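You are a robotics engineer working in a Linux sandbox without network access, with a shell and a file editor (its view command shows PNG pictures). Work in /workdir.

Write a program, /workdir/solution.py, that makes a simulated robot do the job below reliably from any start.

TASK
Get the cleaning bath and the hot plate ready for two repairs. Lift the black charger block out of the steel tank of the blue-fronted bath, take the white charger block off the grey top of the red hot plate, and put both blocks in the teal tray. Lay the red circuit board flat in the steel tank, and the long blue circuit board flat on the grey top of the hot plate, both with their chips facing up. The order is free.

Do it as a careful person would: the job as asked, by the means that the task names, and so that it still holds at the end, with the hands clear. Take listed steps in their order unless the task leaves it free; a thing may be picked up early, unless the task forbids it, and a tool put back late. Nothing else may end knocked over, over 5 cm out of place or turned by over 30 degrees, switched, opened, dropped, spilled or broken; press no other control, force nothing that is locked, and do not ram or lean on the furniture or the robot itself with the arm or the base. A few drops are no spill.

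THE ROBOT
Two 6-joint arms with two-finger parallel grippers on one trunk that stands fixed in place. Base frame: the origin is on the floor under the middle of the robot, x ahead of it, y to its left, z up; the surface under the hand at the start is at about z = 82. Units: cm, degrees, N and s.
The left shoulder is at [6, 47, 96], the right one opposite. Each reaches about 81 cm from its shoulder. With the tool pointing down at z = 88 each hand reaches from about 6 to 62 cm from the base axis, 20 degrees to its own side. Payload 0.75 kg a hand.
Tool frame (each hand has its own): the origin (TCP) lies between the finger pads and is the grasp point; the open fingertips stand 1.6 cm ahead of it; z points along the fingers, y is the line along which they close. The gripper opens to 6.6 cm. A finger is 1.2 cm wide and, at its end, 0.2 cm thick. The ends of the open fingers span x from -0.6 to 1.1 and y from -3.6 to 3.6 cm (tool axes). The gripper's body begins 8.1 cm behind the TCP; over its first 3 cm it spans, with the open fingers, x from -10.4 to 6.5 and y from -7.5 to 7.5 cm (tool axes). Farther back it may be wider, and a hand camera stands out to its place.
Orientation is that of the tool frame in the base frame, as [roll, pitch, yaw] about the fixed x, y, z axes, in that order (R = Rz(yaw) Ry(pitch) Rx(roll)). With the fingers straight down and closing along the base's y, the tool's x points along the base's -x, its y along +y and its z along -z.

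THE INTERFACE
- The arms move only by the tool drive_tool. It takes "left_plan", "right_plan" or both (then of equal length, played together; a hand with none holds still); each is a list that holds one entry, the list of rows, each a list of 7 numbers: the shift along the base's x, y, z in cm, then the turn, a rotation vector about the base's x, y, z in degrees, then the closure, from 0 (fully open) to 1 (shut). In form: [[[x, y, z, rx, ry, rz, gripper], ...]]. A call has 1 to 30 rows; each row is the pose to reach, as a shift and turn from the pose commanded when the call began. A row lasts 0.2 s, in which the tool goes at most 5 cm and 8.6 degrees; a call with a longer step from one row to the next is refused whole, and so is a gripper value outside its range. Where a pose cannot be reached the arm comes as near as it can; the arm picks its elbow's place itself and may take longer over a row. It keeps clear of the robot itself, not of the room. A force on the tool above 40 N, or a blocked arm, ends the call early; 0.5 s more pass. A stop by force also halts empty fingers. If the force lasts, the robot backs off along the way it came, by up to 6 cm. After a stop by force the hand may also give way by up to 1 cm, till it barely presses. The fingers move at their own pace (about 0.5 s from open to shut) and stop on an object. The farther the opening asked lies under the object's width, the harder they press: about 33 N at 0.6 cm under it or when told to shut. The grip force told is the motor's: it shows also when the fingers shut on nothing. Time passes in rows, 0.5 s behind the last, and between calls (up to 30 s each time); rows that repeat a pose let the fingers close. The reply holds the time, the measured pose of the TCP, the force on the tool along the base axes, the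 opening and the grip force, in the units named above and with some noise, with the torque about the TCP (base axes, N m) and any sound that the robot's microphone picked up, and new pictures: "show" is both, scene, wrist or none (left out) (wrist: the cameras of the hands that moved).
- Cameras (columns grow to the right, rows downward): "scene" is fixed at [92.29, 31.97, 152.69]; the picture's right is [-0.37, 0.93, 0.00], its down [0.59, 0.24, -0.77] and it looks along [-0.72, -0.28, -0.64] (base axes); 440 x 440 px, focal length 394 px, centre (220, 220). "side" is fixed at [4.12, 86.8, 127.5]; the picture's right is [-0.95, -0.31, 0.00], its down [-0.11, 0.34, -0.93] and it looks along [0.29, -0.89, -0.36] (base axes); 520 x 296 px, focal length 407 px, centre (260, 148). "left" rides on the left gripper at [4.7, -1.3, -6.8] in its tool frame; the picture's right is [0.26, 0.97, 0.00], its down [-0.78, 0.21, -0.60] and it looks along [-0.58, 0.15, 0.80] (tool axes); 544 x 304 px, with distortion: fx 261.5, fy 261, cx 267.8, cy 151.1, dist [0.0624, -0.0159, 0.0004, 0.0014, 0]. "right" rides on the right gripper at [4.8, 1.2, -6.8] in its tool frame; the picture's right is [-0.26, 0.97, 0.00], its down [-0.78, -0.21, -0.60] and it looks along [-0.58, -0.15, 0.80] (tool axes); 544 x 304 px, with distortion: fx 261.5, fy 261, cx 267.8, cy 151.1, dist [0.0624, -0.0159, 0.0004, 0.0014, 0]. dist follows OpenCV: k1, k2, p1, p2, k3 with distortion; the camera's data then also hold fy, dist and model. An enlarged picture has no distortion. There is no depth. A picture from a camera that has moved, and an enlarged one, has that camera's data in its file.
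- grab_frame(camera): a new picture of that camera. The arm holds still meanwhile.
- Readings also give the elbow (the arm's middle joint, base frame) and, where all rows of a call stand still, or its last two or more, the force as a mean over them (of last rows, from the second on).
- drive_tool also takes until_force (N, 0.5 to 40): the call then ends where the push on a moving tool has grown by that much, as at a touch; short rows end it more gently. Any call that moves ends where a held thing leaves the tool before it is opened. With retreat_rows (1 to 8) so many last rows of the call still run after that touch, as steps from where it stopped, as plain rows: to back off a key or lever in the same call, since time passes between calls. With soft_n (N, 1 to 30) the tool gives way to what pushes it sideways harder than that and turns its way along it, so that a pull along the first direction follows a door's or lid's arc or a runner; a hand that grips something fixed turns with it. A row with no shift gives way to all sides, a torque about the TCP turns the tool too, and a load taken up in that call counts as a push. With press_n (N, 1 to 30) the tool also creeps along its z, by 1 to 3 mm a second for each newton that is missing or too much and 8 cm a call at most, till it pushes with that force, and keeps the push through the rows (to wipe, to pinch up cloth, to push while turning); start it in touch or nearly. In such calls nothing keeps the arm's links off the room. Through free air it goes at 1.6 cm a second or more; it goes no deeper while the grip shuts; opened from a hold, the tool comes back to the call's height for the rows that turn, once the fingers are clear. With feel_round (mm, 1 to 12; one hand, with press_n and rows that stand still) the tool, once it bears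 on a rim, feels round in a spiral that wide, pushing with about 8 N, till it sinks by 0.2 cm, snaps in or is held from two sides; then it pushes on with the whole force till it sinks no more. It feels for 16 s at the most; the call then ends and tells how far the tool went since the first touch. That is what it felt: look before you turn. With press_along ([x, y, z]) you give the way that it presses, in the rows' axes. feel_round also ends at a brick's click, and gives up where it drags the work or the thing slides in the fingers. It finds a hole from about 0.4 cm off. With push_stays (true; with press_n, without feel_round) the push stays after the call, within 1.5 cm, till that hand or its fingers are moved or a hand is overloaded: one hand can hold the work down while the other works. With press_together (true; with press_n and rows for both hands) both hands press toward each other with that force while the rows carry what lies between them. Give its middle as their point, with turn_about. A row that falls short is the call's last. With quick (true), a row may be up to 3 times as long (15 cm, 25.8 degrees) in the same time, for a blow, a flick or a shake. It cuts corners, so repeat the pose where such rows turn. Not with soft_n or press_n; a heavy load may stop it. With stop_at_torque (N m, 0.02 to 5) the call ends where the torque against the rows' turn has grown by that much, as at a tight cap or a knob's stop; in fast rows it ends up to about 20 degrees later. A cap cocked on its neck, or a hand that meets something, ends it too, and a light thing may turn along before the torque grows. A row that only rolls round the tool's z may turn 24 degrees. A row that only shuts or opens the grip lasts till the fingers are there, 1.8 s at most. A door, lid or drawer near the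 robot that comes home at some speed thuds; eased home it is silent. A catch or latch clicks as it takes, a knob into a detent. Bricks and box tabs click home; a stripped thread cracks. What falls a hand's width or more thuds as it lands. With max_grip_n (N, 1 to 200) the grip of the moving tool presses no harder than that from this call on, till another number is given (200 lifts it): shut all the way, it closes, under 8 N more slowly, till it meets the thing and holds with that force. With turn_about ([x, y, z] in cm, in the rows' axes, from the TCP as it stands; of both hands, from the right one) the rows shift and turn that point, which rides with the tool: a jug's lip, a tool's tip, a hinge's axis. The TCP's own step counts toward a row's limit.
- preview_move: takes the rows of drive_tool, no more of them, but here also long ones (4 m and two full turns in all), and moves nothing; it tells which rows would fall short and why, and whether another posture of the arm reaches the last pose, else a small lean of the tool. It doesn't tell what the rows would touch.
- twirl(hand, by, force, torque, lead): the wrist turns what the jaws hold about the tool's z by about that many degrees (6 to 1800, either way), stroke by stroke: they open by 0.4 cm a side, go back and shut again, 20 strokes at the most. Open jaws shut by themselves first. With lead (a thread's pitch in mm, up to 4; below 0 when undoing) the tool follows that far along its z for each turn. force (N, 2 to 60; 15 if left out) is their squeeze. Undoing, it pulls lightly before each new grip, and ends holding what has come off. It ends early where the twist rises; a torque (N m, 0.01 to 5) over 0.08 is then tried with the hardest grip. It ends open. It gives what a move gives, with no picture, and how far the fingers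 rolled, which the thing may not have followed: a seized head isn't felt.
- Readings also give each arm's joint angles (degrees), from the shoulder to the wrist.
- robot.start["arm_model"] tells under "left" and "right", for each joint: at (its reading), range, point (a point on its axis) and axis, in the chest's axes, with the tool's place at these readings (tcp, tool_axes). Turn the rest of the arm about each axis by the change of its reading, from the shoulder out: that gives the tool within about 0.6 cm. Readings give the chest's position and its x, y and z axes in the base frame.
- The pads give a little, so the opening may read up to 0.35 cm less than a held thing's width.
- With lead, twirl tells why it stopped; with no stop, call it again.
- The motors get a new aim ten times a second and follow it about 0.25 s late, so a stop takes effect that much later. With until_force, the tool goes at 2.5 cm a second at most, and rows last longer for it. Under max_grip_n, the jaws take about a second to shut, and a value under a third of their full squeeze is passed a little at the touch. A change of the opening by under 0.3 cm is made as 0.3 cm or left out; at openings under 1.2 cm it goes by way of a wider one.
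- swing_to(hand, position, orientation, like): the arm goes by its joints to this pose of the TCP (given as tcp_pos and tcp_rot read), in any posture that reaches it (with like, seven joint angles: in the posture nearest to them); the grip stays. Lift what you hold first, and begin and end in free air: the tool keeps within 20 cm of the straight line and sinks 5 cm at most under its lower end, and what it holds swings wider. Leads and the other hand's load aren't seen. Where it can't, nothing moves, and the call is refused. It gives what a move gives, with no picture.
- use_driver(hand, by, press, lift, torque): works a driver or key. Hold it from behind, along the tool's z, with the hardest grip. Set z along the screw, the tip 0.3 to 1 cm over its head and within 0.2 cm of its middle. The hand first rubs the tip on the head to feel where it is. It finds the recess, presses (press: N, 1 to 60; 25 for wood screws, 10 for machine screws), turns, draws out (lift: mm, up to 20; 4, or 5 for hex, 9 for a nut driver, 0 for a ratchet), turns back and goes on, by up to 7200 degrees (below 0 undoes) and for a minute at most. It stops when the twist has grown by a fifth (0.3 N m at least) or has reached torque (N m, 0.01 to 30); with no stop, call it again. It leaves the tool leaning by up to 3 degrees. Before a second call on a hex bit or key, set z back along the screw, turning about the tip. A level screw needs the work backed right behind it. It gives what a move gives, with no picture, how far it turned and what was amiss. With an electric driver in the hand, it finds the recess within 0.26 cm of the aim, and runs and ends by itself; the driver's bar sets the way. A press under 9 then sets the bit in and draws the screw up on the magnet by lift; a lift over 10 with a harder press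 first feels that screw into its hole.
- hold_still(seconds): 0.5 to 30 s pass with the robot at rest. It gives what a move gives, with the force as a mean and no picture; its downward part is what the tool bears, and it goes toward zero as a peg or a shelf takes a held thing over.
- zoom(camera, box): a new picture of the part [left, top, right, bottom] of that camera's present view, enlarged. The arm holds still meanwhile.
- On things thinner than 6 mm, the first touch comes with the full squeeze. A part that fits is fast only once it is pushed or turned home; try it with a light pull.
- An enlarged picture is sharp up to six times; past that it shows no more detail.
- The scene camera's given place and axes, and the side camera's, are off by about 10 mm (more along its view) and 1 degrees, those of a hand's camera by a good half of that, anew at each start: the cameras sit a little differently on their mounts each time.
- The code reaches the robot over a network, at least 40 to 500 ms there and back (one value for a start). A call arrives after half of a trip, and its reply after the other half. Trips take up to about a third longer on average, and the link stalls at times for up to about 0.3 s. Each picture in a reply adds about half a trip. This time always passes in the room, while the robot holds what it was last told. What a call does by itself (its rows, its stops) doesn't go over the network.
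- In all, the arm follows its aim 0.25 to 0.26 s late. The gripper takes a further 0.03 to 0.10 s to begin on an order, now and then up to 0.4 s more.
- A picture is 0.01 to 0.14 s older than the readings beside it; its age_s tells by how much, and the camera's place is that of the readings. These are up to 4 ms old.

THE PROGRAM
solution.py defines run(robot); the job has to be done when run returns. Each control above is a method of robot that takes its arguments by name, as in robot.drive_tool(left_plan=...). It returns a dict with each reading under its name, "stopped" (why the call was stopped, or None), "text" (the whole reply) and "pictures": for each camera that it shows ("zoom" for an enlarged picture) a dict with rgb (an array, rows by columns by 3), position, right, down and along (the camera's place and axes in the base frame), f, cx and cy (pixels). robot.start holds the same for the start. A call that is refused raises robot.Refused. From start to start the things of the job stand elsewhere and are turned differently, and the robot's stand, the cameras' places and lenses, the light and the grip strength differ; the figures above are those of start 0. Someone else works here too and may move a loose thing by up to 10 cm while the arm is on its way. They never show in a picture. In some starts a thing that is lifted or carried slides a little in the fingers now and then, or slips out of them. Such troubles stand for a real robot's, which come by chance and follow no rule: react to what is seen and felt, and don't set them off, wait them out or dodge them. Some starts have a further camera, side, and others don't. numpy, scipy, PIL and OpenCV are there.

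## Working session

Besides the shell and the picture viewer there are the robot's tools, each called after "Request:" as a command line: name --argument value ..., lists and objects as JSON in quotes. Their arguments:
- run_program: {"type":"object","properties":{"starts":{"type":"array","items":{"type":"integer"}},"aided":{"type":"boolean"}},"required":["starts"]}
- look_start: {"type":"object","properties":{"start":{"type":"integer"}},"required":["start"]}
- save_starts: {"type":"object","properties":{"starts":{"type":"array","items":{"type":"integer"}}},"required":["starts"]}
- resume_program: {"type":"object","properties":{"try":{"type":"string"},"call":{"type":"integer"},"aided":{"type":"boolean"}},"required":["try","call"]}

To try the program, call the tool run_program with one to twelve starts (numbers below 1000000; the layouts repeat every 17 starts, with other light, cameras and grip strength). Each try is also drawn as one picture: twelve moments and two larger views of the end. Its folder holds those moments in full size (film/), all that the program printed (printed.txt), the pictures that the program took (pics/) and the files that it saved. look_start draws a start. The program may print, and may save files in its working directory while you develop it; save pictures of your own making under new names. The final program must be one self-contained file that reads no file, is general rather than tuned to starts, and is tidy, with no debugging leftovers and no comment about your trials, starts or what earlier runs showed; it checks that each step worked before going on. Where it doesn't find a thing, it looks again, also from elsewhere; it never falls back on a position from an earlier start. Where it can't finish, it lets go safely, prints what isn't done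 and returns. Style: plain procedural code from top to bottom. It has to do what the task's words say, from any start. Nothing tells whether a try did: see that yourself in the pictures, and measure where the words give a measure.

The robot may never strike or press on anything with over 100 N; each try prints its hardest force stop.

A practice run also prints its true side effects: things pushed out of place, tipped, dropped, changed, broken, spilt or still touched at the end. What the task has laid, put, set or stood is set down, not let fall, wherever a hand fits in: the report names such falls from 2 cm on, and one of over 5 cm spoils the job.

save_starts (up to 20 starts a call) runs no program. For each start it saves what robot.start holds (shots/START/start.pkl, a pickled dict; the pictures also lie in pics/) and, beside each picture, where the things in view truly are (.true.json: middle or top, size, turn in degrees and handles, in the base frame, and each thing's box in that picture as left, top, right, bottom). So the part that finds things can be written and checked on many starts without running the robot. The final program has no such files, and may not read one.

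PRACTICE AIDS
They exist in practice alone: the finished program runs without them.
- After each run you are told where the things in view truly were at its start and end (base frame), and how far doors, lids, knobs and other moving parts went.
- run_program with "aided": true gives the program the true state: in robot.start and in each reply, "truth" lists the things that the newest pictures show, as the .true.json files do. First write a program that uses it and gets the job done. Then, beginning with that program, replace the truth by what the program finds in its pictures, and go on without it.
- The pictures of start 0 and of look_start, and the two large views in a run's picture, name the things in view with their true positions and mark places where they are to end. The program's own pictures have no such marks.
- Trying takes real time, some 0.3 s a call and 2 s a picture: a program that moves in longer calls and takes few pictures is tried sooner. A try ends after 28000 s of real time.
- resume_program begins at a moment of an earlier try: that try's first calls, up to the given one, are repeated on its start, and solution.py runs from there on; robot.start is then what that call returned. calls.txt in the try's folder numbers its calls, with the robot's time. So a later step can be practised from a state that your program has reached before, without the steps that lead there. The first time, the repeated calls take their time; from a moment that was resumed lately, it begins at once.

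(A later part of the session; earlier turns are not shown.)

```bash
cd /workdir && cat src/c_find.py src/d_board.py
```

```text
# ---------------------------------------------------------------- the things

def outline(length, width, height, shown=0, count=8):
    """Points along a level rectangle, as rows (x, y, z, edge direction, normal of the face that shows them).

    They are always in sight (shown 0), only from outside (1), or only from inside (-1).
    """
    rows = []
    for yaw, reach, run in ((0, length, width), (90, width, length), (180, length, width), (270, width, length)):
        out, along = spin(yaw)[:2, :2].T
        rows += [[*(out * reach / 2 + along * run * part), height, yaw + 90, *(shown * out)]
                 for part in np.linspace(-0.38, 0.38, count)]
    return np.array(rows)


def area(xs, ys, zs, normal=(0, 0)):
    """Rows like those of outline for a grid of points."""
    return np.array([[x, y, z, 0, *normal] for x in xs for y in ys for z in zs], float)


def walls(length, width, thickness, top):
    x, y = (length - thickness) / 2, (width - thickness) / 2
    return [block for side in (-1, 1) for block in ((side * x, 0, thickness, width, top), (0, side * y, length, thickness, top))]


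def make_thing(name, size, blocks, edges, patches, sure, marks=(), yaws=180, floor=None):
    """What is known of a thing; its pose, once found, is that of the middle of its underside.

    blocks   the room it takes, as (x, y, length, width, top)
    edges    where it shows edges
    patches  (points, tint, share of them that must have it)
    marks    (points, tint) that speak for it
    sure     the likeness from which a match counts
    yaws     how far it may be turned either way
    floor    length, width and height of the surface that takes other things
    """
    points = [[x + u * length, y + v * width, z] for x, y, length, width, top in blocks
              for u in np.linspace(-0.5, 0.5, 7) for v in np.linspace(-0.5, 0.5, 5) for z in (0, top)]
    return SimpleNamespace(name=name, size=np.array(size), blocks=np.array(blocks, float), points=np.array(points),
                           edges=np.vstack(edges), patches=patches, marks=marks, sure=sure, yaws=yaws, floor=floor,
                           pose=None, goal=None, laid=False)


def make_charger(name, body, lettering):
    top = area((-1.6, -1.0, 1.0, 1.6), (-1.1, 0, 1.1), [2.6])
    return make_thing(
        name, (5.2, 4.0, 2.6), [(0, 0, 5.2, 4.0, 2.6), (3.45, 0, 1.7, 2.2, 1.6)],
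        [outline(5.1, 3.9, 2.4), outline(5.1, 3.9, 0.2, 1), area(np.linspace(3.1, 4.0, 5), (-0.9, 0.9), [1.3])],
        [(top, body, 0.75), (top, "plain", 0.7)], 0.52, [(area([0], np.linspace(-0.9, 0.9, 7), [2.6]), lettering)])


def make_board(name, colour):
    bare = np.vstack([area(np.linspace(-3.6, 1.6, 6), (-1.9, 1.9), [0.16]), area((-3.4, 1.4), (-1, 0, 1), [0.16])])
    return make_thing(name, (9.6, 4.6, 0.5), [(0, 0, 9.6, 4.6, 0.5)], [outline(9.6, 4.6, 0.16, count=10)],
                      [(bare, colour, 0.75)], 0.68, [(area((2.5, 3.5), (-1.2, -0.2, 0.8), [0.16]), "lighter")])


def make_things():
    things = SimpleNamespace(
        black=make_charger("black charger", "dark", "lighter"), white=make_charger("white charger", "pale", "darker"),
        red=make_board("red board", "red"), blue=make_board("blue board", "blue"),
        tray=make_thing(
            "tray", (13.0, 20.0, 2.6), walls(13, 20, 0.5, 2.6),
            [outline(13, 20, 2.6, -1), outline(12.6, 19.6, 2.6, 1, 4), outline(12.6, 19.6, 0.1, 1)],
            [(outline(12, 19, 2.5), "teal", 0.7), (outline(8, 14, 0.3), "teal", 0.3)], 0.6, yaws=90, floor=(13.0, 20.0, 0.4)),
        bath=make_thing(
            "bath", (17.5, 21.5, 14.6), walls(17.5, 21.5, 2.3, 14.6) + [(0, 0, 17.5, 21.5, 9.2), (-9.7, 0, 2.4, 19, 6.5)],
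            [outline(17.5, 21.5, 14.3), outline(13.9, 17.7, 14.3), outline(12.4, 16.4, 9.2, -1), outline(17.3, 21.3, 0.9, 1)],
            [(outline(16, 20, 14.4), "grey", 0.7)], 0.36,
            [(area([-8.8], np.linspace(-8, 8, 9), (2.5, 4.5, 6.5), (-1, 0)), "blue")], yaws=42, floor=(13.2, 17.2, 9.2)),
        plate=make_thing(
            "hot plate", (18.0, 17.0, 9.2), [(0, 0, 18, 17, 7.4), (0, 0, 16.4, 15.4, 9.2), (-10, 0, 2.6, 16, 5.5)],
            [outline(16.4, 15.4, 9.2, -1), outline(16.4, 15.4, 8.4, 1), outline(18, 17, 0.6, 1)],
            [(outline(13, 12, 9.2), "grey", 0.7), (outline(17.6, 16.6, 7.1, 1), "red", 0.3)],
            0.42, yaws=42, floor=(16.4, 15.4, 9.2)))
    things.black.goal = things.white.goal = things.tray
    things.red.goal, things.blue.goal = things.bath, things.plate
    return things


def is_board(thing):
    return thing.size[2] < 1


def within(holder, points, margin=0.0):
    return np.all(abs(local(holder.pose, points)[..., :2]) < np.array(holder.floor[:2]) / 2 - margin, axis=-1)


def ground(things, points):
    """The height of the surface that a small thing would lie on at each point."""
    heights = np.full(np.shape(points)[:-1], BENCH)
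    for holder in (things.tray, things.bath, things.plate):
        if holder.pose:
            heights = np.where(within(holder, points), BENCH + holder.floor[2], heights)
    return heights


def settle(things, thing, pose):
    """Note a thing's new pose; what lies in it has come along."""
    for other in vars(things).values():
        if thing.floor and thing.pose and other.goal and other.pose and within(thing, other.pose[0]):
            other.pose = joined(pose, relative(thing.pose, other.pose))
    thing.pose = pose


# ---------------------------------------------------------------- finding things in pictures

def tints(rgb, bright, scale):
    """Where a top view has each tint."""
    red, green, blue = cv2.split(cv2.GaussianBlur(rgb.clip(0), (0, 0), 1.2) + 4)
    level = np.log(green + 20)
    fine, middling, coarse = (cv2.GaussianBlur(level, (0, 0), width * scale) for width in (0.1, 0.25, 0.7))
    grey = np.maximum.reduce([red, green, blue]) < 1.4 * np.minimum.reduce([red, green, blue])
    return dict(red=(red > 1.3 * green) & (red > 1.3 * blue), blue=(blue > 1.15 * green) & (blue > 1.3 * red),
                teal=(green > 1.35 * red) & (blue < 1.3 * green) & (blue > 0.75 * green), grey=grey,
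                dark=green < 0.42 * bright, pale=grey & (green > 0.6 * bright),
                plain=cv2.morphologyEx(fine, cv2.MORPH_GRADIENT, np.ones((5, 5))) < 0.12,
                lighter=((middling - coarse) / 0.05).clip(-1, 1), darker=((coarse - middling) / 0.035).clip(-1, 1))


def edge_field(rgb, blur):
    """Edges as complex numbers: twice their direction, and a size of 1 along the middle of a clear one."""
    level = cv2.GaussianBlur(np.log(rgb.clip(0) + 20), (0, 0), blur)
    down, across = np.gradient(level * blur, axis=(0, 1))
    power, cosine, sine = (cv2.GaussianBlur(part.mean(2), (0, 0), 0.6 * blur) for part in
                           (down ** 2 + across ** 2, down ** 2 - across ** 2, -2 * down * across))
    return (cosine + 1j * sine) / (cv2.dilate(power, np.ones([int(4 * blur) | 1] * 2)) + 0.012 ** 2)


def make_plan(view, thing, spots):
    """The view as from straight above, at the height of the thing's top, with its tints and edges."""
    radius = np.linalg.norm(thing.size[:2]) / 2
    scale = max(36 / radius, 4.0)
    middle = (spots.max(0) + spots.min(0)) / 2 + thing.size[2] * UP
    points = middle + grid(np.ptp(spots, axis=0)[:2] + 2 * (1.3 * radius + thing.size[2]), scale)
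    rgb, clear = top_view(view, points)
    return SimpleNamespace(
        camera=view.pose[0], corner=points[0, 0], scale=scale,
        clear=cv2.erode(clear.astype(np.uint8), np.ones((5, 5)), borderValue=0) > 0,
        layers=dict(tints(rgb, np.percentile(view.rgb[..., 1], 92), scale),
                    rough=edge_field(rgb, radius * scale / 14), sharp=edge_field(rgb, 1.4)))


def read_off(plans, layer, rows, spots, yaw):
    """For a thing at each spot: the sum of a layer over its points, how many are seen, and how many should be."""
    axes, sums = spin(yaw), np.zeros((3, len(spots)))
    normals = rows[:, 4:] @ axes[:2, :2].T
    for plan in plans:
        x, y, z = (np.float32(plan.camera[i] - spots[:, i, None]) - np.float32(rows[:, :3] @ axes[i]) for i in range(3))
        shown = x * normals[:, 0] + y * normals[:, 1] >= 0
        stretch = plan.scale * (plan.camera[2] - plan.corner[2]) / z
        column, row = ((plan.scale * (plan.camera[i] - plan.corner[i]) + 0.5 - offset * stretch)
                       .astype(int).clip(0, plan.clear.shape[1 - i] - 1) for i, offset in enumerate((x, y)))
        seen, values = shown & plan.clear[row, column], plan.layers[layer][row, column]
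        if np.iscomplexobj(values):
            values = (values * np.exp(-2j * np.radians(rows[:, 3] + yaw))).real
        sums += (values * seen).sum(1), seen.sum(1), shown.sum(1)
    return sums


def likeness(plans, layer, thing, spots, yaw):
    """How much the views look like the thing at each spot, and what share of its edges they show."""
    total, seen, shown = read_off(plans, layer, thing.edges, spots, yaw)
    score = total / (0.7 * seen + 0.3 * shown)
    for rows, tint in thing.marks:
        score += 0.2 * read_off(plans, tint, rows, spots, yaw)[0] / len(rows) / len(plans)
    for rows, tint, share in thing.patches:
        total, count, _ = read_off(plans, tint, rows, spots, yaw)
        score *= np.minimum((total + 1) / (share * count + 1), 1)
    return score, seen / shown


def find(views, things, thing, centre, reach, yaws=None):
    """The best match for a thing within reach of centre, turned by one of the yaws.

    A small thing may seem to stand a little above or below the ground, as the camera's height is not known exactly.
    """
    radius = np.linalg.norm(thing.size[:2]) / 2
    everywhere = grid([2 * reach] * 2, 12 / radius).reshape(-1, 3) + centre
    everywhere[:, 2] = ground(things, everywhere) if thing.goal else BENCH
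    everywhere = everywhere[everywhere[:, 0] < BACK]
    yaws = np.arange(-thing.yaws, thing.yaws, 6) if yaws is None else yaws
    rises = np.arange(-0.8, 1.3, 0.4) if thing.goal else np.zeros(1)
    best = SimpleNamespace(score=0.0, share=0.0, pose=None, rise=0.0)
    for height in np.unique(everywhere[:, 2]):
        spots = everywhere[everywhere[:, 2] == height]
        plans = [make_plan(view, thing, spots) for view in views]
        rows, tint, _ = thing.patches[0]
        total, seen, shown = read_off(plans, tint, rows, spots, 0)
        spots = spots[(total >= 0.25 * seen) & (seen >= 0.2 * shown)]
        scores = np.array([likeness(plans, "rough", thing, spots, yaw)[0] for yaw in yaws])
        for _ in range(5 if len(spots) else 0):
            turned, index = np.unravel_index(scores.argmax(), scores.shape)
            scores[np.ix_(abs(wrap(yaws - yaws[turned])) < 15, np.linalg.norm(spots - spots[index], axis=1) < radius / 4)] = -1
            sight = plans[0].camera - spots[index]
            near = (grid([radius / 4] * 2, plans[0].scale)[..., None, :] + spots[index] + np.outer(rises, sight / sight[2])).reshape(-1, 3)
            for yaw in yaws[turned] + np.arange(-6, 7):
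                score, share = likeness(plans, "sharp", thing, near, yaw)
                top = (score - 0.02 * abs(near[:, 2] - height)).argmax()
                if score[top] > best.score:
                    best = SimpleNamespace(score=score[top], share=share[top], rise=near[top, 2] - height,
                                           pose=(np.r_[near[top, :2], height], spin(yaw)))
    return best


def find_rings(view, pose, leeway):
    """The pixels of a board's four gold rings near where the pose has them, and how well each matches."""
    scale = 30
    radius = np.linalg.norm(grid((0.75, 0.75), scale), axis=-1)
    ring = cv2.GaussianBlur(((radius > 0.12) & (radius < 0.26)).astype(np.float32), (0, 0), 1.5)
    patch = grid([2 * leeway + 0.8] * 2, scale)
    pixels, scores = [], []
    for centre in BOARD_RINGS:
        rgb, clear = top_view(view, placed(pose, patch + centre))
        gold = np.minimum(rgb[..., 0], rgb[..., 1]) - 0.6 * rgb[..., 2]
        strength, likeness = (cv2.matchTemplate(gold, ring, way) for way in (cv2.TM_CCOEFF, cv2.TM_CCOEFF_NORMED))
        likeness *= cv2.matchTemplate(1 - clear.astype(np.float32), (radius < 0.3).astype(np.float32), cv2.TM_CCORR) < 0.5
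        merit = (strength * likeness.clip(0) ** 2)[1:-1, 1:-1]
        row, column = np.add(np.unravel_index(merit.argmax(), merit.shape), 1)
        fine = [np.clip(0.5 * (a - c) / min(a - 2 * b + c, -1e-6), -1, 1) for a, b, c in
                (strength[row, column - 1:column + 2], strength[row - 1:row + 2, column])]
        offset = (np.add([column, row], fine) - len(strength) // 2) / scale
        pixels.append(project(view, placed(pose, centre + [*offset, 0.0])))
        scores.append(likeness[row, column])
    return np.array(pixels), np.array(scores)


def fit_board(view, pose):
    """The full pose of a board from its four rings, or None if they do not bear it out."""
    for leeway in (0.7, 0.25):
        pixels, scores = find_rings(view, pose, leeway)
        if scores.min() < 0.4:
            return None
        start = pose
        fit = least_squares(lambda change: np.r_[(project(view, placed(nudged(start, change), BOARD_RINGS)) - pixels).ravel(),
                                                 0.01 * change[3:5]], np.zeros(6))
        pose = nudged(start, fit.x)
    return pose if abs(fit.fun[:8]).max() < 0.35 else None


def fit_flaws(hand, sightings):
    """Work out the arm's flaws from sightings of one level board; tells how far the worst of them is off."""
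    spread = np.r_[[2.5] * 6, [0.4] * 3, [0.7] * 3, 0.3]
    noise = np.array([0.2, 0.2, 0.15, 0.5, 0.5, 0.3])
    effects = [flaw_effects(hand, reading) for reading, _ in sightings]
    last = joined(corrected(hand, sightings[-1][0]), sightings[-1][1])

    def misses(values):
        board = np.r_[values[13:15], BENCH], spin(values[15])
        return np.concatenate([(difference(joined(board, inverse(seen)), reading) - effect @ values[:13]) / noise
                               for (reading, seen), effect in zip(sightings, effects)] + [values[:13] / spread])

    fit = least_squares(misses, np.r_[hand.flaws, last[0][:2], heading(last[1])], loss="soft_l1", f_scale=2.0)
    hand.flaws = fit.x[:13]
    return abs(fit.fun[:-13]).max()
```

```bash
cd /workdir && cat src/e_plan.py
```

```text
# ---------------------------------------------------------------- keeping clear

def hand_points(opening):
    """Points on the fingers, the gripper's body and the wrist, in the hand's frame."""
    fingers = [[x, side * (opening / 2 + 0.22 + 0.43 * height), -height] for height in np.arange(0, 9.7, 0.8)
               for side in (-1, 1) for x in np.linspace(-0.5 - 0.35 * height, 0.5 + 0.21 * height, 3)]
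    half = [(6.5, 0), (6.5, 3), (5, 5.5), (3.5, 7.5), (1, 7.5), (-1.5, 7.5), (-4.5, 7.5), (-6.5, 6), (-8.5, 5), (-10.4, 3.5), (-10.4, 1)]
    body = [[x, side * y, -height] for x, y in half for side in (-1, 1) for height in (8.6 if x > 6 else 9.7, 11.5, 13.5)]
    wrist = [spin(yaw) @ [5.0, 0, -height] for yaw in range(0, 360, 45) for height in (16, 19, 22, 25)]
    return np.array(fingers + body + wrist)


def obstacles(things, without, above):
    """The blocks of all other known things that stand higher than a level, as rows (x, y, length, width, top, yaw)."""
    rows = [[*placed(thing.pose, [x, y, 0])[:2], length, width, thing.pose[0][2] + top, np.radians(heading(thing.pose[1]))]
            for thing in vars(things).values() if thing.pose and thing is not without
            for x, y, length, width, top in thing.blocks]
    return np.array([row for row in rows + [[0, 0, 999, 999, BENCH, 0]] if row[4] > above + 0.2]).reshape(-1, 6)


def clearance(points, blocks):
    x, y, length, width, top, yaw = blocks.T[..., None]
    dx, dy = points[:, 0] - x, points[:, 1] - y
    gaps = np.maximum(abs(dx * np.cos(yaw) + dy * np.sin(yaw)) - length / 2, abs(dy * np.cos(yaw) - dx * np.sin(yaw)) - width / 2)
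    return np.maximum(gaps, points[:, 2] - top).min(initial=99.0)


def strain(hand, pose, room):
    """The cost of a pose of the hand that has this much room around it; endless if it cannot be taken."""
    spare = spare_reach(hand, pose)
    if spare < 0 or room < 0.35:
        return np.inf
    return 2 * max(2.2 - room, 0) ** 2 + 0.15 * max(5 - spare, 0) ** 2 + abs(wrist_roll(hand, pose)) / 150


def route(hand, things, end):
    """The way over everything to a pose, or to as near above it as leaves plenty of room."""
    points = hand_points(hand.opening)
    if hand.load:
        points = np.vstack([points, local(hand.grip, hand.load.points)])
    blocks = obstacles(things, hand.load, 0)
    poses = [hand.wish] + way(hand, hand.wish, end, 3.0)
    needed = np.array([pose[0][2] + next(lift for lift in np.arange(0, 99, 0.5) if clearance(placed(raised(pose, lift), points), blocks) > 3.4)
                       for pose in poses])
    arch = maximum_filter1d(np.minimum(np.maximum.accumulate(needed), np.maximum.accumulate(needed[::-1])[::-1]), 3)
    steps = np.arange(len(poses))
    heights = (arch - 2.8 * abs(steps - steps[:, None])).max(1)
    return [raised(pose, height - pose[0][2]) for pose, height in zip(poses + [end], [*heights, needed[-1]])]


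def travel(hand, things, end):
    move(hand, route(hand, things, end))


def descend(hand, pose):
    """Come down to a pose in short steps, which the hand can follow closely."""
    while hand.wish[0][2] > pose[0][2] + 3.5:
        steer(hand, raised(pose, hand.wish[0][2] - pose[0][2] - 2.5))
    steer(hand, pose)


def touch_down(hand, steps, push):
    """Sink by steps until the hand bears on something and lags behind its command; then ease off to a lag of push."""
    slack, lag = hand_pose(hand)[0][2] - hand.aim[0][2], 0.0
    for step in steps:
        drive(hand, way(hand, hand.aim, raised(hand.aim, -step), 0.31))
        lag = hand_pose(hand)[0][2] - hand.aim[0][2] - slack
        if lag > 0.45 and hand.reply[hand.name + "_force"][2] > 8.5:
            break
    drive(hand, [raised(hand.aim, max(lag - push, 0))])
    hand.wish = np.r_[hand.wish[0][:2], hand_pose(hand)[0][2]], hand.wish[1]


# ---------------------------------------------------------------- looking around

def look_at(hand, things, spot, angle, distance, slant=0.44):
    """Take a picture of a spot, with the hand turned by an angle from its plain way of facing it."""
    offset = [4.7 - slant * (distance + 8.4), 0, distance]
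    poses = [(spot - axes @ offset, axes) for axes in
             (hand_axes(bearing(hand, spot) + part * angle, lean) for part in (1, 0.5, 0) for lean in (0, 10, 20, 30))]
    pose = next((pose for pose in poses if spare_reach(hand, pose) > 1), None)
    if pose is None:
        return None
    travel(hand, things, raised(pose, 1.5))
    move(hand, [raised(hand.wish, -1.5)], 1.0)
    return look(hand)


def park(hand, things):
    travel(hand, things, (np.array([22.0, 36.0 * hand.side, 110.0]), hand_axes(0)))


def survey(hand, things):
    """Pictures of the hand's half of the bench from high up."""
    views = []
    move(hand, [raised(hand.wish, max(108 - hand.wish[0][2], 0))])
    for x, y, z, yaw in ((22, 36, 112, 0), (22, 29, 114, 0), (22, 22, 112, 0), (20, 8, 106, 0), (34, 20, 106, -80)):
        pose = np.array([x, y * hand.side, z], float), hand_axes(yaw * hand.side)
        travel(hand, things, raised(pose, 1.5))
        move(hand, [pose], 1.0)
        views.append(look(hand))
    return views


def calibrate(hand, things, views):
    """Learn where the hand and its camera truly are, from the fingertips and from views of the nearest board."""
    if find_mount(hand, views) < 0.6:
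        raise Trouble(f"the {hand.name} camera does not show its fingertips")
    middle = np.array([36.0, 15.0 * hand.side, BENCH])
    matches = [(find([put_right(hand, view)], things, board, middle, 26), board) for view in views[2:] for board in (things.red, things.blue)]
    matches = [(match, board) for match, board in matches if match.pose]
    if not matches:
        raise Trouble(f"the {hand.name} camera sees no circuit board")
    match, board = max(matches, key=lambda pair: min(pair[0].score, 0.8) + 0.003 * hand.side * pair[0].pose[0][1])
    spot, sightings = match.pose[0], []
    for angle in (30, 80, -30, -80, 0, 55, -55, 110, -110, 15, -15):
        view = look_at(hand, things, spot, angle * hand.side, 19.5)
        match = view and find([view], things, board, spot, 14)
        if match and match.score > 0.8 * board.sure:
            pose = fit_board(view, match.pose)
            spot = match.pose[0]
            if pose:
                sightings.append((view.reading, relative(corrected(hand, view.reading), pose)))
                while fit_flaws(hand, sightings) > 4.5 and len(sightings) > 1:
                    sightings.pop(0)
                spot = np.r_[joined(corrected(hand, view.reading), sightings[-1][1])[0][:2], BENCH]
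                board.pose = spot, match.pose[1]
        if len(sightings) == 4:
            break
    if len(sightings) < 2:
        raise Trouble(f"the {hand.name} camera could not be set on the {board.name}")


def find_appliance(hand, things, views):
    """Find the appliance on the hand's half of the bench."""
    views, middle = [put_right(hand, view) for view in views[:3]], np.array([40.0, 28.0 * hand.side, BENCH])
    choices = [thing for thing in (things.bath, things.plate) if not thing.pose]
    for count, angle in enumerate((0, -70, 50, -35, 25, 80, -100)):
        match, thing = max(((find(views, things, thing, middle, 18), thing) for thing in choices), key=lambda pair: pair[0].score)
        if count >= 3 and match.score > thing.sure:
            thing.pose = match.pose
            return thing
        spot = match.pose[0] + thing.size[2] * UP if match.pose else middle + 12 * UP
        views += filter(None, [look_at(hand, things, spot, angle * hand.side, 17, 0.6)])
    raise Trouble(f"the {hand.name} camera finds no appliance")


def locate(hand, things, thing, guess):
    """Find a loose thing: at the guessed spot from several sides, then all over the hand's part of the bench."""
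    sweep = [np.array([x, y * hand.side, BENCH]) for y in (10, -4, 22, 36, 48) for x in (30, 44)]
    spots, tried = [thing.pose[0] if thing.pose else guess] * 3 + sweep * 2, []
    for angle in np.resize((0, 60, -60, 25, -100, 100, -25), 20):
        if not spots:
            break
        spot = spots.pop(0)
        spot = np.r_[spot[:2], ground(things, spot) if thing.goal else BENCH]
        view = look_at(hand, things, spot + thing.size[2] * UP, angle * hand.side, *((11, 0.46) if thing.goal else (20, 0.52)))
        match = view and find([view], things, thing, spot, 14)
        if match and match.score > thing.sure and match.share > (0.75 if thing.goal else 0.6):
            return settle(things, thing, match.pose)
        if match and match.score > 0.7 * thing.sure and sum(np.linalg.norm(match.pose[0] - old) < 3 for old in tried) < 2:
            tried.append(match.pose[0])
            spots.insert(0, match.pose[0])
    raise Trouble(f"the {thing.name} is nowhere to be seen")


def confirm(hand, things, thing):
    """Look from where the hand is: is the thing still within a finger's width of its known place?"""
    match = find([look(hand)], things, thing, thing.pose[0], 2.0)
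    if match.score < 0.85 * thing.sure * (0.7 + 0.3 / max(match.share, 0.3)) ** -1 or match.share < 0.2:
        return False
    swing = wrap(heading(match.pose[1]) - heading(thing.pose[1]), 180)
    if abs(swing) > 15:
        return False
    settle(things, thing, (match.pose[0], spin(swing) @ thing.pose[1]))
    return True


# ---------------------------------------------------------------- choosing grips and places

def grips(hand, things, thing, pose):
    """The ways to take a thing that lies at a pose, cheapest first, as (cost, hand's pose in the thing's frame, opening)."""
    blocks, width = obstacles(things, thing, pose[0][2]), thing.size[1]
    leans, shifts, height = ((0, 8, -8), (0, 1, -1, 2, -2), 0.0) if is_board(thing) else ((0, 10, -10, 18, 25, 32), (0, 0.7, -0.7), 0.45)
    found = []
    for opening in (OPEN, width + 1.1):
        points = hand_points(opening)
        for flip, lean, shift in product((0, 180), leans, shifts):
            grip = np.array([shift, 0, height]), hand_axes(flip, lean)
            at = joined(pose, grip)
            cost = strain(hand, at, clearance(placed(at, points), blocks)) + abs(lean) * (0.3 if is_board(thing) else 0.03)
            found.append((cost + 0.6 * abs(shift) + 0.8 * (OPEN - opening), grip, opening))
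    return sorted((entry for entry in found if entry[0] < np.inf), key=lambda entry: entry[0])


def best_place(hand, things, thing, grip):
    """The cost and pose of the best place for a thing, so gripped, in its goal."""
    holder = thing.goal
    level = BENCH + holder.floor[2]
    blocks = obstacles(things, thing, level)
    points = np.vstack([placed(grip, hand_points(thing.size[1] + 1.0)), thing.points])
    taken = wrist_roll(hand, joined(thing.pose, grip))
    home = np.array([0.0, 0.0 if is_board(thing) else 5.0 * hand.side])
    spots = [home] if is_board(thing) else [np.array(spot) for spot in product((0, -1.3, 1.3), (-6, -5, -3.5, 0, 3.5, 5, 6))]
    best = np.inf, None
    for spot, yaw in product(spots, range(0, 360, 10)):
        pose = np.r_[placed(holder.pose, [*spot, 0])[:2], level], spin(heading(holder.pose[1]) + yaw)
        at = joined(pose, grip)
        cost = 0.3 * np.linalg.norm(spot - home) + abs(wrist_roll(hand, at) - taken) / 70
        if cost + strain(hand, at, 9) < best[0]:
            cost += strain(hand, at, clearance(placed(pose, points), blocks))
            best = min(best, (cost, pose), key=lambda entry: entry[0])
    return best


def best_grip(hand, things, thing, pose):
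    """The cost, grip and opening that serve best both to take the thing and to put it in its goal."""
    best = np.inf, None, None
    for cost, grip, opening in grips(hand, things, thing, pose):
        if cost < best[0]:
            best = min(best, (cost + best_place(hand, things, thing, grip)[0], grip, opening), key=lambda entry: entry[0])
    return best


def best_slide(hand, things, thing):
    """How to slide a thing to where the fingers have room: the cost, the fingertips' pose on it, and the shift."""
    level = thing.pose[0][2]
    blocks, shut = obstacles(things, thing, level), hand_points(0.0)
    room = min(clearance(placed(thing.pose, thing.points), blocks) - 0.1, 0.8)
    best = np.inf, None, None
    for distance, direction in product((2, 3.5, 5, 7, 9, 12), range(0, 360, 30)):
        shift = spin(direction)[:, 0] * distance
        end = thing.pose[0] + shift, thing.pose[1]
        if (0.25 * distance > best[0] or abs(end[0][0] - np.mean(WORK_AREA)) > max(np.ptp(WORK_AREA) / 2, abs(thing.pose[0][0] - np.mean(WORK_AREA)))
                or np.any(ground(things, placed(end, thing.points)) != level)
                or any(clearance(placed(thing.pose, thing.points) + part * shift, blocks) < room for part in (0.25, 0.5, 0.75, 1))):
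            continue
        cost = 0.25 * distance + min((entry[0] for entry in grips(hand, things, thing, end)), default=np.inf)
        for yaw, lean in product(range(0, 360, 30) if cost < best[0] else (), (0, 10, 20, 30)):
            press = thing.pose[0] + thing.size[2] * UP, hand_axes(yaw, lean)
            total = cost + 0.02 * lean + max(strain(hand, at, clearance(placed(at, shut), blocks))
                                             for at in (press, (press[0] + shift, press[1])))
            best = min(best, (total, press, shift), key=lambda entry: entry[0])
    return best


# ---------------------------------------------------------------- handling the things

def come_to(hand, things, thing, grip, opening):
    """Bring the fingertips to just above their place on a thing; False if it has moved meanwhile."""
    def over(height):
        place, axes = joined(thing.pose, grip)
        return place + axes[:, 2] / axes[2, 2] * (height + thing.size[2] - grip[0][2]), axes

    travel(hand, things, over(7))
    for height in (4.5, 2.2):
        descend(hand, over(height))
        if not confirm(hand, things, thing):
            return False
    set_opening(hand, opening)
    for height in (1.2, 0.4):
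        descend(hand, over(height))
    return True


def back_off(hand):
    move(hand, [raised(hand.wish, 6)], 1.5)
    set_opening(hand, OPEN)


def holds(hand):
    return abs(gap(hand) - hand.load.size[1] + 0.12) < 0.35


def slide(hand, things, thing, press, shift):
    """Slide a thing along with the shut fingertips on its middle."""
    if come_to(hand, things, thing, relative(thing.pose, press), 0.0):
        press = thing.pose[0] + thing.size[2] * UP, press[1]
        steer(hand, raised(press, -0.8), 0.2)
        drive(hand, way(hand, hand.aim, (hand.aim[0] + shift + unit(shift), hand.aim[1]), 0.4))
        hand.wish, thing.pose = (press[0] + shift, press[1]), (thing.pose[0] + shift, thing.pose[1])
        back_off(hand)


def squeeze(hand, opening):
    """Shut the fingers slowly; if their drag on the ground stops the arm, they finish with the arm relaxed."""
    try:
        drive(hand, [hand.aim] * 7, [*np.linspace(hand.opening, opening, 6)[1:], opening, opening])
    except Trouble:
        set_opening(hand, opening)


def take(hand, things, thing):
    """Grip a thing, or else make it easier to grip; hand.load tells which."""
    cost, grip, opening = best_grip(hand, things, thing, thing.pose)
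    if cost > 8:
        sliding, press, shift = best_slide(hand, things, thing)
        if sliding + 3 < cost:
            return slide(hand, things, thing, press, shift)
    if grip is None:
        raise Trouble(f"the {hand.name} hand has no way to take the {thing.name}")
    if not come_to(hand, things, thing, grip, opening):
        return
    if is_board(thing):
        touch_down(hand, [1.2, 0.5, 0.5], 0.4)
    else:
        steer(hand, joined(thing.pose, grip), 0.4)
    hand.load, hand.grip, thing.laid = thing, grip, False
    squeeze(hand, thing.size[1] - 1.0)
    if not holds(hand):
        raise Trouble(f"the fingers missed the {thing.name}")
    taken = local(thing.pose, hand_pose(hand)[0])
    hand.grip = np.array([taken[0], 0.0, 0.0 if is_board(thing) else max(taken[2], 0.0)]), grip[1]


def carry(hand, things, pose):
    """Take the load in one sweep to a pose and lower it until it bears; tells how far above the pose that is."""
    at, low = joined(pose, hand.grip), 0.9 if is_board(hand.load) else 2.9
    if np.linalg.norm(at[0] - hand.wish[0]) < 1.5:
        path = [raised(at, 2.9), raised(at, 3.4), raised(at, 3.4)]
    else:
        path = route(hand, things, raised(at, low + 3.5)) + [raised(at, low + 3.5), raised(at, low + 1.7)]
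    move(hand, [raised(hand.wish, 0.6), raised(hand.wish, 1.8), *path, raised(at, low + 0.6), raised(at, low)])
    hand.load.laid = is_board(hand.load)
    touch_down(hand, [0.9] + [0.6] * (3 if is_board(hand.load) else 7), 0.1)
    return hand.wish[0][2] - at[0][2]


def put(hand, things, thing):
    """Set the load down in its goal and let go."""
    pose = thing.pose if in_goal(thing) else best_place(hand, things, thing, hand.grip)[1]
    if pose is None:
        raise Trouble(f"the {hand.name} hand has no way to put the {thing.name} in the {thing.goal.name}")
    if carry(hand, things, pose) > 2.0:
        raise Trouble(f"the {thing.name} met something on its way down")
    thing.laid = True
    let_go(hand, things)


def let_go(hand, things):
    thing, hand.load = hand.load, None
    place, axes = joined(hand_pose(hand), inverse(hand.grip))
    thing.pose = np.r_[place[:2], ground(things, place)], spin(heading(axes))
    set_opening(hand, thing.size[1] + 1.0)
    back_off(hand)


def free_hand(hand, things):
    """After a trouble: put back what the fingers still hold, open them and draw back."""
    if hand.load and holds(hand):
        carry(hand, things, hand.load.pose)
    if hand.load:
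        let_go(hand, things)
    elif hand.opening < OPEN:
        back_off(hand)


def in_goal(thing):
    return np.all(within(thing.goal, placed(thing.pose, thing.points), -0.3))


def deliver(hand, things, thing, guess):
    """Work on a thing until the camera shows it in its goal, where the hand has set it down."""
    for _ in range(12):
        try:
            free_hand(hand, things)
            if thing.goal is things.tray:
                locate(hand, things, things.tray, np.array([43.0, 4.0, BENCH]))
            locate(hand, things, thing, guess)
            if thing.laid and in_goal(thing):
                return True
            take(hand, things, thing)
            if hand.load:
                put(hand, things, thing)
        except Trouble as trouble:
            print(f"{thing.name}: {trouble}")
            if "nowhere" in str(trouble):
                break
    return False


# ---------------------------------------------------------------- the job

def run(robot):
    things = make_things()
    hands = [make_hand(robot, name) for name in ("left", "right")]
    park(hands[1], things)
    jobs = []
    for hand in hands:
        views = survey(hand, things)
        calibrate(hand, things, views)
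        appliance = find_appliance(hand, things, views)
        jobs.append((hand, appliance, *((things.black, things.red) if appliance is things.bath else (things.white, things.blue))))
        park(hand, things)
    for hand, appliance, charger, board in jobs:
        if deliver(hand, things, charger, appliance.pose[0]):
            deliver(hand, things, board, np.array([33.0, 10.0 * hand.side, BENCH]))
        park(hand, things)
```

```bash
cd /workdir && cat dev/dbg.py dev/off.py dev/lg.sh dev/stops.py dev/build.sh dev/t_all.py; ls; ls -d */ | head -30
```

```text
# ================================================================ DEBUG
import pickle, traceback, time
np.set_printoptions(precision=2, suppress=True, linewidth=200)
D = SimpleNamespace(views=[], finds=[], truth=None, clock=0, calls=0, log=[])
class Spy:
    def __init__(s, r):
        s.r, s.start, s.Refused = r, r.start, r.Refused; D.truth = r.start.get('truth'); D.truth0 = D.truth
    def __getattr__(s, n):
        def f(**kw):
            r = getattr(s.r, n)(**kw); D.calls += 1
            if r.get('truth'): D.truth = r['truth']
            D.clock = r.get('clock', D.clock)
            if n == 'drive_tool':
                D.log.append((D.calls, {k: v for k, v in r.items() if k not in ('pictures', 'truth')}, kw))
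                if r['stopped'] or 'short' in r['text'] or 'sound' in r['text'].lower() or 'heard' in r['text'].lower():
                    say('!! TEXT', [l for l in r['text'].split('\n') if not l.startswith(('left', 'right', 'chest', 'clock'))]); D.summary.append('!' + str(r['stopped'])[30:60])
            return r
        return f
def say(*a): print(f'[{D.calls:3d} {D.clock:5.0f}]', *a)
def ps(p): return 'None' if p is None else f'({p[0][0]:.1f},{p[0][1]:.1f},{p[0][2]:.1f}|{heading(p[1]):.0f})'
def wrapf(name, after=None, before=None):
    f = globals()[name]
    def g(*a, **k):
        if before: before(*a)
        t = time.process_time(); r = f(*a, **k); D.dt = time.process_time() - t
        if after: after(r, *a)
        return r
    globals()[name] = g
wrapf('slide', lambda *a: D.summary.append('slid'))
def _look(v, hand):
    v.index, v.hand, v.truth, v.call, v.load = len(D.views), hand.name, D.truth, D.calls, hand.load and hand.load.name; D.views.append(v)
def _find(r, views, things, thing, centre, reach):
    D.finds.append(dict(views=[(v.index, v.pose) for v in views], thing=thing.name, centre=centre, reach=reach, r=r, poses={k: t.pose for k, t in vars(things).items()}))
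    say(f'  find {thing.name} v{[v.index for v in views]} r{reach} {r.score:.2f}/{r.share:.2f}', ps(r.pose), f'{D.dt:.1f}s')
def _steer(r, hand, pose, *a):
    n = hand.name; say('    steer', ps(pose), 'err', difference(hand_pose(hand), pose), 'F', hand.reply[n + '_force'])
wrapf('look', _look); wrapf('find', _find); wrapf('steer', _steer)
wrapf('set_opening', lambda r, h, o: say('    opening', round(o, 1), 'gap', gap(h), h.reply[h.name + '_finger_force'], ps(hand_pose(h))))
wrapf('travel', lambda r, h, t, e: say('    travel', h.name, ps(e), '->', ps(h.wish), 'err', difference(hand_pose(h), h.wish), 'gap', gap(h)))
wrapf('find_mount', lambda r, h, v: say('mount', r, difference(h.mount, h.given_mount)))
wrapf('fit_flaws', lambda r, h, s: say('  flaws', len(s), round(r, 1), h.flaws))
wrapf('best_grip', lambda r, *a: say(f'grip {r[0]:.1f}', r[1] and (r[1][0], heading(r[1][1]).round(), np.degrees(np.arcsin((spin(-heading(r[1][1])) @ r[1][1])[0, 2])).round()), r[2], f'{D.dt:.1f}s'))
wrapf('best_slide', lambda r, *a: say(f'slide {r[0]:.1f}', ps(r[1]), r[2], f'{D.dt:.1f}s'))
wrapf('confirm', lambda r, h, ts, t: r or (say('NOT CONFIRMED', t.name), D.summary.append('moved? ' + t.name)))
wrapf('touch_down', lambda r, h, d, p: say('    touched at', ps(hand_pose(h)), 'F', h.reply[h.name + '_force']), lambda h, d, p: say('    touch from', ps(hand_pose(h)), 'err', difference(hand_pose(h), h.wish), 'F', h.reply[h.name + '_force']))
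wrapf('carry', lambda r, h, ts, p: say('    carried', round(r, 2)))
wrapf('squeeze', lambda r, h, o: say('    squeezed', gap(h), h.reply[h.name + '_finger_force'], ps(hand_pose(h)), 'F', h.reply[h.name + '_force']))
wrapf('let_go', lambda r, h, t: say('let go'))
wrapf('put', None, lambda h, ts, t: say('put', t.name, 'grip', h.grip[0], 'cost', round(best_place(h, ts, t, h.grip)[0], 1)))
wrapf('deliver', lambda r, h, ts, t, g: (say('DELIVERED' if r else 'FAILED', t.name, ps(t.pose)), D.summary.append(f"{t.name}:{'ok' if r else 'FAILED'}")))
D.summary = []
_run = run
def run(robot):
    try: _run(Spy(robot))
    except Exception: print(traceback.format_exc()); D.summary.append('CRASH')
    for v in D.views: v.rgb = v.rgb.astype('u1'); v.clear = v.clear.astype('u1')
    pickle.dump(dict(views=D.views, finds=D.finds, truth=D.truth0, log=D.log), open('views.pkl', 'wb'))
    print(' ' * 3000, D.summary, D.calls, 'calls', len(D.views), 'pictures')
import sys,glob; sys.path.insert(0,'/workdir/dev')
import lib
from lib import sheet, views, outline as masked, load
for f in sorted(glob.glob('/workdir/src/*.py')): exec(open(f).read())
np.set_printoptions(precision=2, suppress=True, linewidth=200)
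import copy,time,pickle
TH=make_things(); BY={t.name:t for t in vars(TH).values()}
def replay(d,f):
    vs=[]
    for i,p in f['views']:
        v=copy.copy(d['views'][i]); v.pose=p; vs.append(v)
    for k,p in f['poses'].items(): getattr(TH,k).pose=p
    return vs,BY[f['thing']]
def draw(v,th,pose,z=1):
    im=cv2.resize(v.rgb.astype('u1'),None,fx=z,fy=z,interpolation=cv2.INTER_CUBIC)
    if pose is None: return im
    W=placed(pose,th.edges[:,:3]); N=np.c_[th.edges[:,4:],0*th.edges[:,0]]@pose[1].T
    for p,w,n in zip(project(v,W),W,N):
        if (v.pose[0]-w)@n>=0: cv2.circle(im,tuple(int(round((a+.5)*z-.5)) for a in p),1+(z>1.5),(0,255,0) if not n.any() else (255,255,0),-1)
    return im
def parts(vs,th,pose):
    sp=pose[0][None]; pl=[make_plan(v,th,sp) for v in vs]; y=heading(pose[1]); out=[]
    for lay,rows in [('sharp',th.edges[i:i+32]) for i in range(0,len(th.edges),32)]+[(t,r) for r,t,_ in th.patches]+[(t,r) for r,t in th.marks]:
        a,b,c=read_off(pl,lay,rows,sp,y)[:,0]; out.append(f'{lay} {a/max(b,1):.2f} ({b:.0f}/{c:.0f})')
    return ' '.join(out)
# usage: lg.sh RUN START FROMPATTERN N
grep -v "^ *$" /workdir/runs/$1_start$2/printed.txt | cut -c1-${5:-170} | awk -v p="$3" '$0~p{f=1} f' | head -${4:-60}
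import pickle,sys,glob
exec(open('/workdir/dev/off.py').read())
for f in sorted(glob.glob(f'/workdir/runs/{sys.argv[1]}_start*/views.pkl')):
    d=pickle.load(open(f,'rb')); prev=None
    for c,r,kw in d['log']:
        h=list(kw)[0].split('_')[0]
        if r['stopped']:
            print(f.split('/')[-2],c,h,'t',round(r['clock']-prev['clock'],1),'rows',len(kw[h+'_plan'][0]),r['stopped'][8:70],'from',prev[h+'_tcp_pos'],'to',r[h+'_tcp_pos'],'gap',prev[h+'_finger_gap'],r[h+'_finger_gap'],[l for l in r['text'].split('\n') if 'heard' in l])
        prev=r
cd /workdir
if [ "$1" = final ]; then cat src/*.py > solution.py; else cat src/*.py dev/dbg.py > solution.py; fi
python3 -m py_compile solution.py && wc -l solution.py
# usage: t_all.py GLOB key step [patch.py]  -> true / false score statistics for single views
import pickle,sys,re
exec(open('/workdir/dev/off.py').read())
if len(sys.argv)>4: exec(open(sys.argv[4]).read()); TH=make_things(); BY={t.name:t for t in vars(TH).values()}
from multiprocessing import Pool
key=sys.argv[2]; step=int(sys.argv[3])
def truths(T):
    if key in('red','blue'): return [t for t in T if t['name']=='logic board' and t['centre'][0]<53 and (t['centre'][1]>-3)==(key=='red')]
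    if key=='tray': return [t for t in T if t['name']=='job tray']
    return [t for t in T if t['name']=='wall charger']
def one(fn):
    d=pickle.load(open(fn,'rb')); out=[]; seen=set()
    last=d['finds'][-1]['poses']
    for f in d['finds']:
        if f['reach']!=14 or len(f['views'])!=1 or f['poses']['plate'] is None: continue
        i=f['views'][0][0]
        if i in seen or i%step or ("009_start4" in fn and i>43) or ("009_start5" in fn and i>49): continue
        seen.add(i); vs,_=replay(d,f); v=vs[0]; v.rgb=v.rgb.astype('f4'); v.clear=v.clear.astype('f4'); th=getattr(TH,key)
        r=find(vs,TH,th,f['centre'],14)
        if r.pose is None: continue
        ok=any(np.linalg.norm(r.pose[0][:2]-t['centre'][:2])<3.3 and abs(wrap(heading(r.pose[1])-t['yaw']-(0 if key=='tray' else 90),180))<12 for t in truths(v.truth))
        out.append((fn.split('/')[-2],i,ok,f['thing']==th.name,r.score,r.share,r.pose[0],heading(r.pose[1]),parts(vs,th,raised(r.pose,r.rise))+f" rise {r.rise:.1f}"))
    return out
with Pool(2) as p: R=sum(p.map(one,sorted(glob.glob(sys.argv[1]))),[])
sh=0.6 if key=='tray' else 0.75
T=sorted([r for r in R if r[2] and r[5]>sh],key=lambda r:r[4]); F=sorted([r for r in R if not r[2] and r[5]>sh],key=lambda r:-r[4])
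print(len(T),'true; percentiles',np.percentile([r[4] for r in T],[0,5,10,25,50,90]),len(F),'false',np.percentile([r[4] for r in F] or [0],[100,97,90,50]))
for r in T[:5]+F[:6]: print(r[0],r[1],r[2],r[3],f'{r[4]:.2f}/{r[5]:.2f}',r[6],f'{r[7]:.0f}',re.sub(r' \(.*?\)','',r[8]))
__pycache__
dev
pics
runs
shots
solution.py
src
src_v1
start0
__pycache__/
dev/
pics/
runs/
shots/
src/
src_v1/
start0/
```

```bash
cd /workdir && cat dev/lib.py | head -80; ls shots/12 shots/12/pics; cat shots/12/pics/*scene.true.json | head -c 2500; ls runs | tail -14; ls runs/010_start12
```

```text
import pickle, cv2, numpy as np, glob
from scipy.spatial.transform import Rotation as Rot
def load(run):
    return pickle.load(open(glob.glob(f'/workdir/runs/{run}*/log.pkl')[0],'rb'))
def sheet(ims,cols,path='/tmp/a.png',scale=1,size=(304,544),labels=None):
    out=[]
    for i,im in enumerate(ims):
        im=np.ascontiguousarray(im)
        if im.ndim==2: im=np.dstack([im]*3)
        c=np.zeros((*size,3),np.uint8); h,w=min(size[0],im.shape[0]),min(size[1],im.shape[1]); c[:h,:w]=im[:h,:w]
        if scale!=1: c=cv2.resize(c,None,fx=scale,fy=scale,interpolation=cv2.INTER_AREA if scale<1 else cv2.INTER_CUBIC)
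        cv2.putText(c,str(labels[i] if labels else i),(3,14),0,0.5,(255,255,0),1); out.append(c)
    while len(out)%cols: out.append(out[0]*0)
    cv2.imwrite(path,np.vstack([np.hstack(out[i:i+cols]) for i in range(0,len(out),cols)])[...,::-1])
def cam(p):
    K=np.array([[p['f'],0,p['cx']],[0,p.get('fy',p['f']),p['cy']],[0,0,1.]])
    return K,np.array(p.get('dist',np.zeros(5)),float),np.array(p['position'],float),np.array([p['right'],p['down'],p['along']],float).T
def project(c,X):
    K,D,t,R=c; X=np.asarray(X,float); q=(X.reshape(-1,3)-t)@R
    x=q[:,0]/q[:,2]; y=q[:,1]/q[:,2]; r2=x*x+y*y; k=1+D[0]*r2+D[1]*r2*r2
    xd=x*k+2*D[2]*x*y+D[3]*(r2+2*x*x); yd=y*k+D[2]*(r2+2*y*y)+2*D[3]*x*y
    return np.stack([K[0,0]*xd+K[0,2]-0.5,K[1,1]*yd+K[1,2]-0.5],-1).reshape(*X.shape[:-1],2)
def rays(c,uv):
    K,D,t,R=c; n=cv2.undistortPoints(np.asarray(uv,float).reshape(-1,1,2)+0.5,K,D).reshape(-1,2)
    return np.c_[n,np.ones(len(n))]@R.T
def onplane(c,uv,z):
    d=rays(c,uv); return c[2]+d*((z-c[2][2])/d[:,2])[:,None]
def ortho(im,c,ctr,yaw,w,h,s):
    a=(np.arange(int(w*s))-(int(w*s)-1)/2)/s; b=(np.arange(int(h*s))-(int(h*s)-1)/2)/s
    A,B=np.meshgrid(a,b); cs,sn=np.cos(np.radians(yaw)),np.sin(np.radians(yaw))
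    X=np.stack([ctr[0]+A*cs-B*sn,ctr[1]+A*sn+B*cs,A*0+ctr[2]],-1)
    uv=project(c,X).astype('f4')
    return cv2.remap(im,uv[...,0],uv[...,1],cv2.INTER_CUBIC),X
HOLES=np.array([[-4.43,-1.86,0],[4.43,-1.86,0],[4.43,1.86,0],[-4.43,1.86,0]])
def rings(im,c,ctr,yaw,search):
    s=30; out=[]; sc=[]
    r=np.hypot(*np.meshgrid(np.arange(-11,12),np.arange(-11,12)))/s
    tpl=cv2.GaussianBlur(((r<0.26)&(r>0.12)).astype('f4'),(0,0),1.5)
    Rz=Rot.from_euler('z',yaw,degrees=True).as_matrix()
    for hpos in HOLES@Rz.T+ctr:
        w,X=ortho(im,c,hpos,yaw,2*search+0.8,2*search+0.8,s); w=w.astype('f4')
        g=np.minimum(w[...,0],w[...,1])-0.6*w[...,2]
        m=cv2.matchTemplate(g,tpl,cv2.TM_CCOEFF); n=cv2.matchTemplate(g,tpl,cv2.TM_CCOEFF_NORMED)
        i,j=np.unravel_index((m[1:-1,1:-1]*n[1:-1,1:-1].clip(0)).argmax(),(m.shape[0]-2,m.shape[1]-2)); i+=1;j+=1
        di=0.5*(m[i-1,j]-m[i+1,j])/(m[i-1,j]-2*m[i,j]+m[i+1,j]-1e-9); dj=0.5*(m[i,j-1]-m[i,j+1])/(m[i,j-1]-2*m[i,j]+m[i,j+1]-1e-9)
        P=X[i+11,j+11]+np.clip(dj,-1,1)*(X[0,1]-X[0,0])+np.clip(di,-1,1)*(X[1,0]-X[0,0])
        out.append(project(c,P)); sc.append(n[i,j])
    return np.array(out),np.array(sc)
def pnp(c,X,uv):
    from scipy.optimize import least_squares
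    K,D,t,R=c
    mk=lambda v:(K,D,t+v[:3],Rot.from_rotvec(v[3:]).as_matrix()@R)
    r=least_squares(lambda v:(project(mk(v),X)-uv).ravel(),np.zeros(6))
    return mk(r.x),np.sqrt((r.fun**2).mean())
def board_cam(p,ctr,yaw,col):
    c=cam(p); im=p['rgb']; ctr=np.array([ctr[0],ctr[1],82.16]); yaw+=90
    w,X=ortho(im,c,ctr,yaw,18,13,10); w=w.astype(float)
    m=((w[...,0]>1.4*w[...,1]+3) if col=='red' else (w[...,2]>1.25*w[...,1]+3)&(w[...,2]>w[...,0]*1.4)).astype('f4')
    k=cv2.matchTemplate(m,np.pad(np.ones((46,96),'f4'),4),cv2.TM_CCOEFF); i,j=np.unravel_index(k.argmax(),k.shape)
    c2=X[i+27,j+52]
    uv,sc=rings(im,c,c2,yaw,0.8)
    W=HOLES@Rot.from_euler('z',yaw,degrees=True).as_matrix().T+ctr
    c1,e=pnp(c,W,uv)
    uv,sc=rings(im,c1,ctr,yaw,0.2); c1,e=pnp(c1,W,uv)
    return c,c1,e,sc.min()
def views(run,start):
    d=pickle.load(open(glob.glob(f'/workdir/runs/{run}_start{start}/views.pkl')[0],'rb'))
    for v in d['views']: v.rgb=v.rgb.astype('f4'); v.clear=v.clear.astype('f4')
    return d
def outline(v):
    im=v.rgb.astype('u1').copy(); e=cv2.morphologyEx(v.clear.astype('u1'),cv2.MORPH_GRADIENT,np.ones((2,2))); im[e>0]=(255,0,255); return im
shots/12:
pics
start.pkl

shots/12/pics:
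000_left.json
000_left.png
000_left.true.json
000_right.json
000_right.png
000_right.true.json
000_scene.json
000_scene.png
000_scene.true.json
000_side.json
000_side.png
000_side.true.json
{"time_s": 0.0, "things": [{"name": "wall charger", "centre": [36.6, 33.1, 92.5], "size": [4.0, 5.2, 2.6], "yaw": -92.0, "tilt": 2, "foot_top_z": [91.1, 93.9], "box": [285, 318, 326, 356]}, {"name": "job tray", "centre": [42.2, 10.5, 83.4], "size": [13.0, 20.0, 2.5], "yaw": -5.0, "tilt": 1, "foot_top_z": [82.0, 84.7], "box": [128, 279, 216, 376]}, {"name": "wall charger", "centre": [39.5, -25.6, 92.5], "size": [4.0, 5.2, 2.6], "yaw": 154.0, "tilt": 0, "foot_top_z": [91.2, 93.8], "box": [83, 197, 103, 217]}, {"name": "logic board", "centre": [26.0, 2.6, 82.2], "size": [4.6, 9.6, 0.5], "yaw": 3.0, "tilt": 0, "foot_top_z": [82.0, 82.5], "box": [197, 259, 242, 287]}, {"name": "ultrasonic bath tank", "top": [36.7, 33.0, 91.2], "size": [16.4, 12.4], "yaw": -90.0}, {"name": "logic board", "centre": [27.1, -12.5, 82.2], "size": [4.6, 9.6, 0.5], "yaw": 100.0, "tilt": 0, "foot_top_z": [82.0, 82.5], "box": [152, 235, 193, 259]}, {"name": "preheater plate", "top": [39.0, -29.0, 91.2], "size": [13.0, 14.0], "yaw": -90.0}, {"name": "ultrasonic bath stop button", "centre": [27.8, 25.4, 87.0], "handles": [[27.5, 25.4, 87.0]], "moves": "slides", "axis": [1.0, 0.0, 0.03], "now": -0.0, "shut_open": [0.0, 0.3]}, {"name": "ultrasonic bath start button", "centre": [27.8, 29.0, 87.0], "handles": [[27.5, 29.0, 87.0]], "moves": "slides", "axis": [1.0, 0.0, 0.03], "now": -0.0, "shut_open": [0.0, 0.3]}, {"name": "preheater heat dial", "centre": [28.9, -29.3, 85.6], "handles": [[28.7, -29.3, 85.6]], "moves": "turns", "axis": [1.0, 0.0, 0.0], "pivot": [30.0, -29.3, 85.6], "now": 0.0, "shut_open": [0.0, 240.0]}, {"name":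 "preheater", "centre": [39.0, -29.0, 86.6], "size": [17.0, 18.0, 9.2], "yaw": -90.0, "tilt": 0, "foot_top_z": [82.0, 91.2], "box": [39, 186, 142, 264]}, {"name": "ultrasonic bath", "centre": [36.8, 33.0, 89.3], "size": [21.5, 17.5, 14.0], "yaw": -90.0, "tilt": 2, "foot_top_z": [82.0, 96.6], "box": [215, 264, 406, 440]}, {"name": "ultrasonic bath time dial", "centre": [27.0, 34.0, 86.5], "handles": [[26.8, 34.0, 86.5]], "moves": "turns", "axis": [1.0, 0.0, 0.03], "pivot": [28.1, 34.0, 86.6], "now": 120.0, "shut_open": [0.0, 240.0]}, {"name": "preheater power switch", "centre": [29.6, -35.5, 86.0], "handles": [[29.2, -35.5, 86.0]], "moves": "turns", "axis": [0.0, 1.0, 0.0], "pivot": [29.8, -35.5, 86.1], "now": -12.0, "shut_open": [-12.0, 12.0]}, {"name": "mended lead right plug", "centre": [53.0, -7.6, 82.6], "size": [2.4, 1.1, 0.8], "yaw": -88.0, "tilt": 0, "foot_top_z"009_start4
009_start5
010_start1
010_start11
010_start12
010_start13
010_start14
010_start2
010_start4
010_start5
010_start6
010_start7
010_start8
010_start9
calls.txt
film
film.png
pics
printed.txt
solution.py
views.pkl
```

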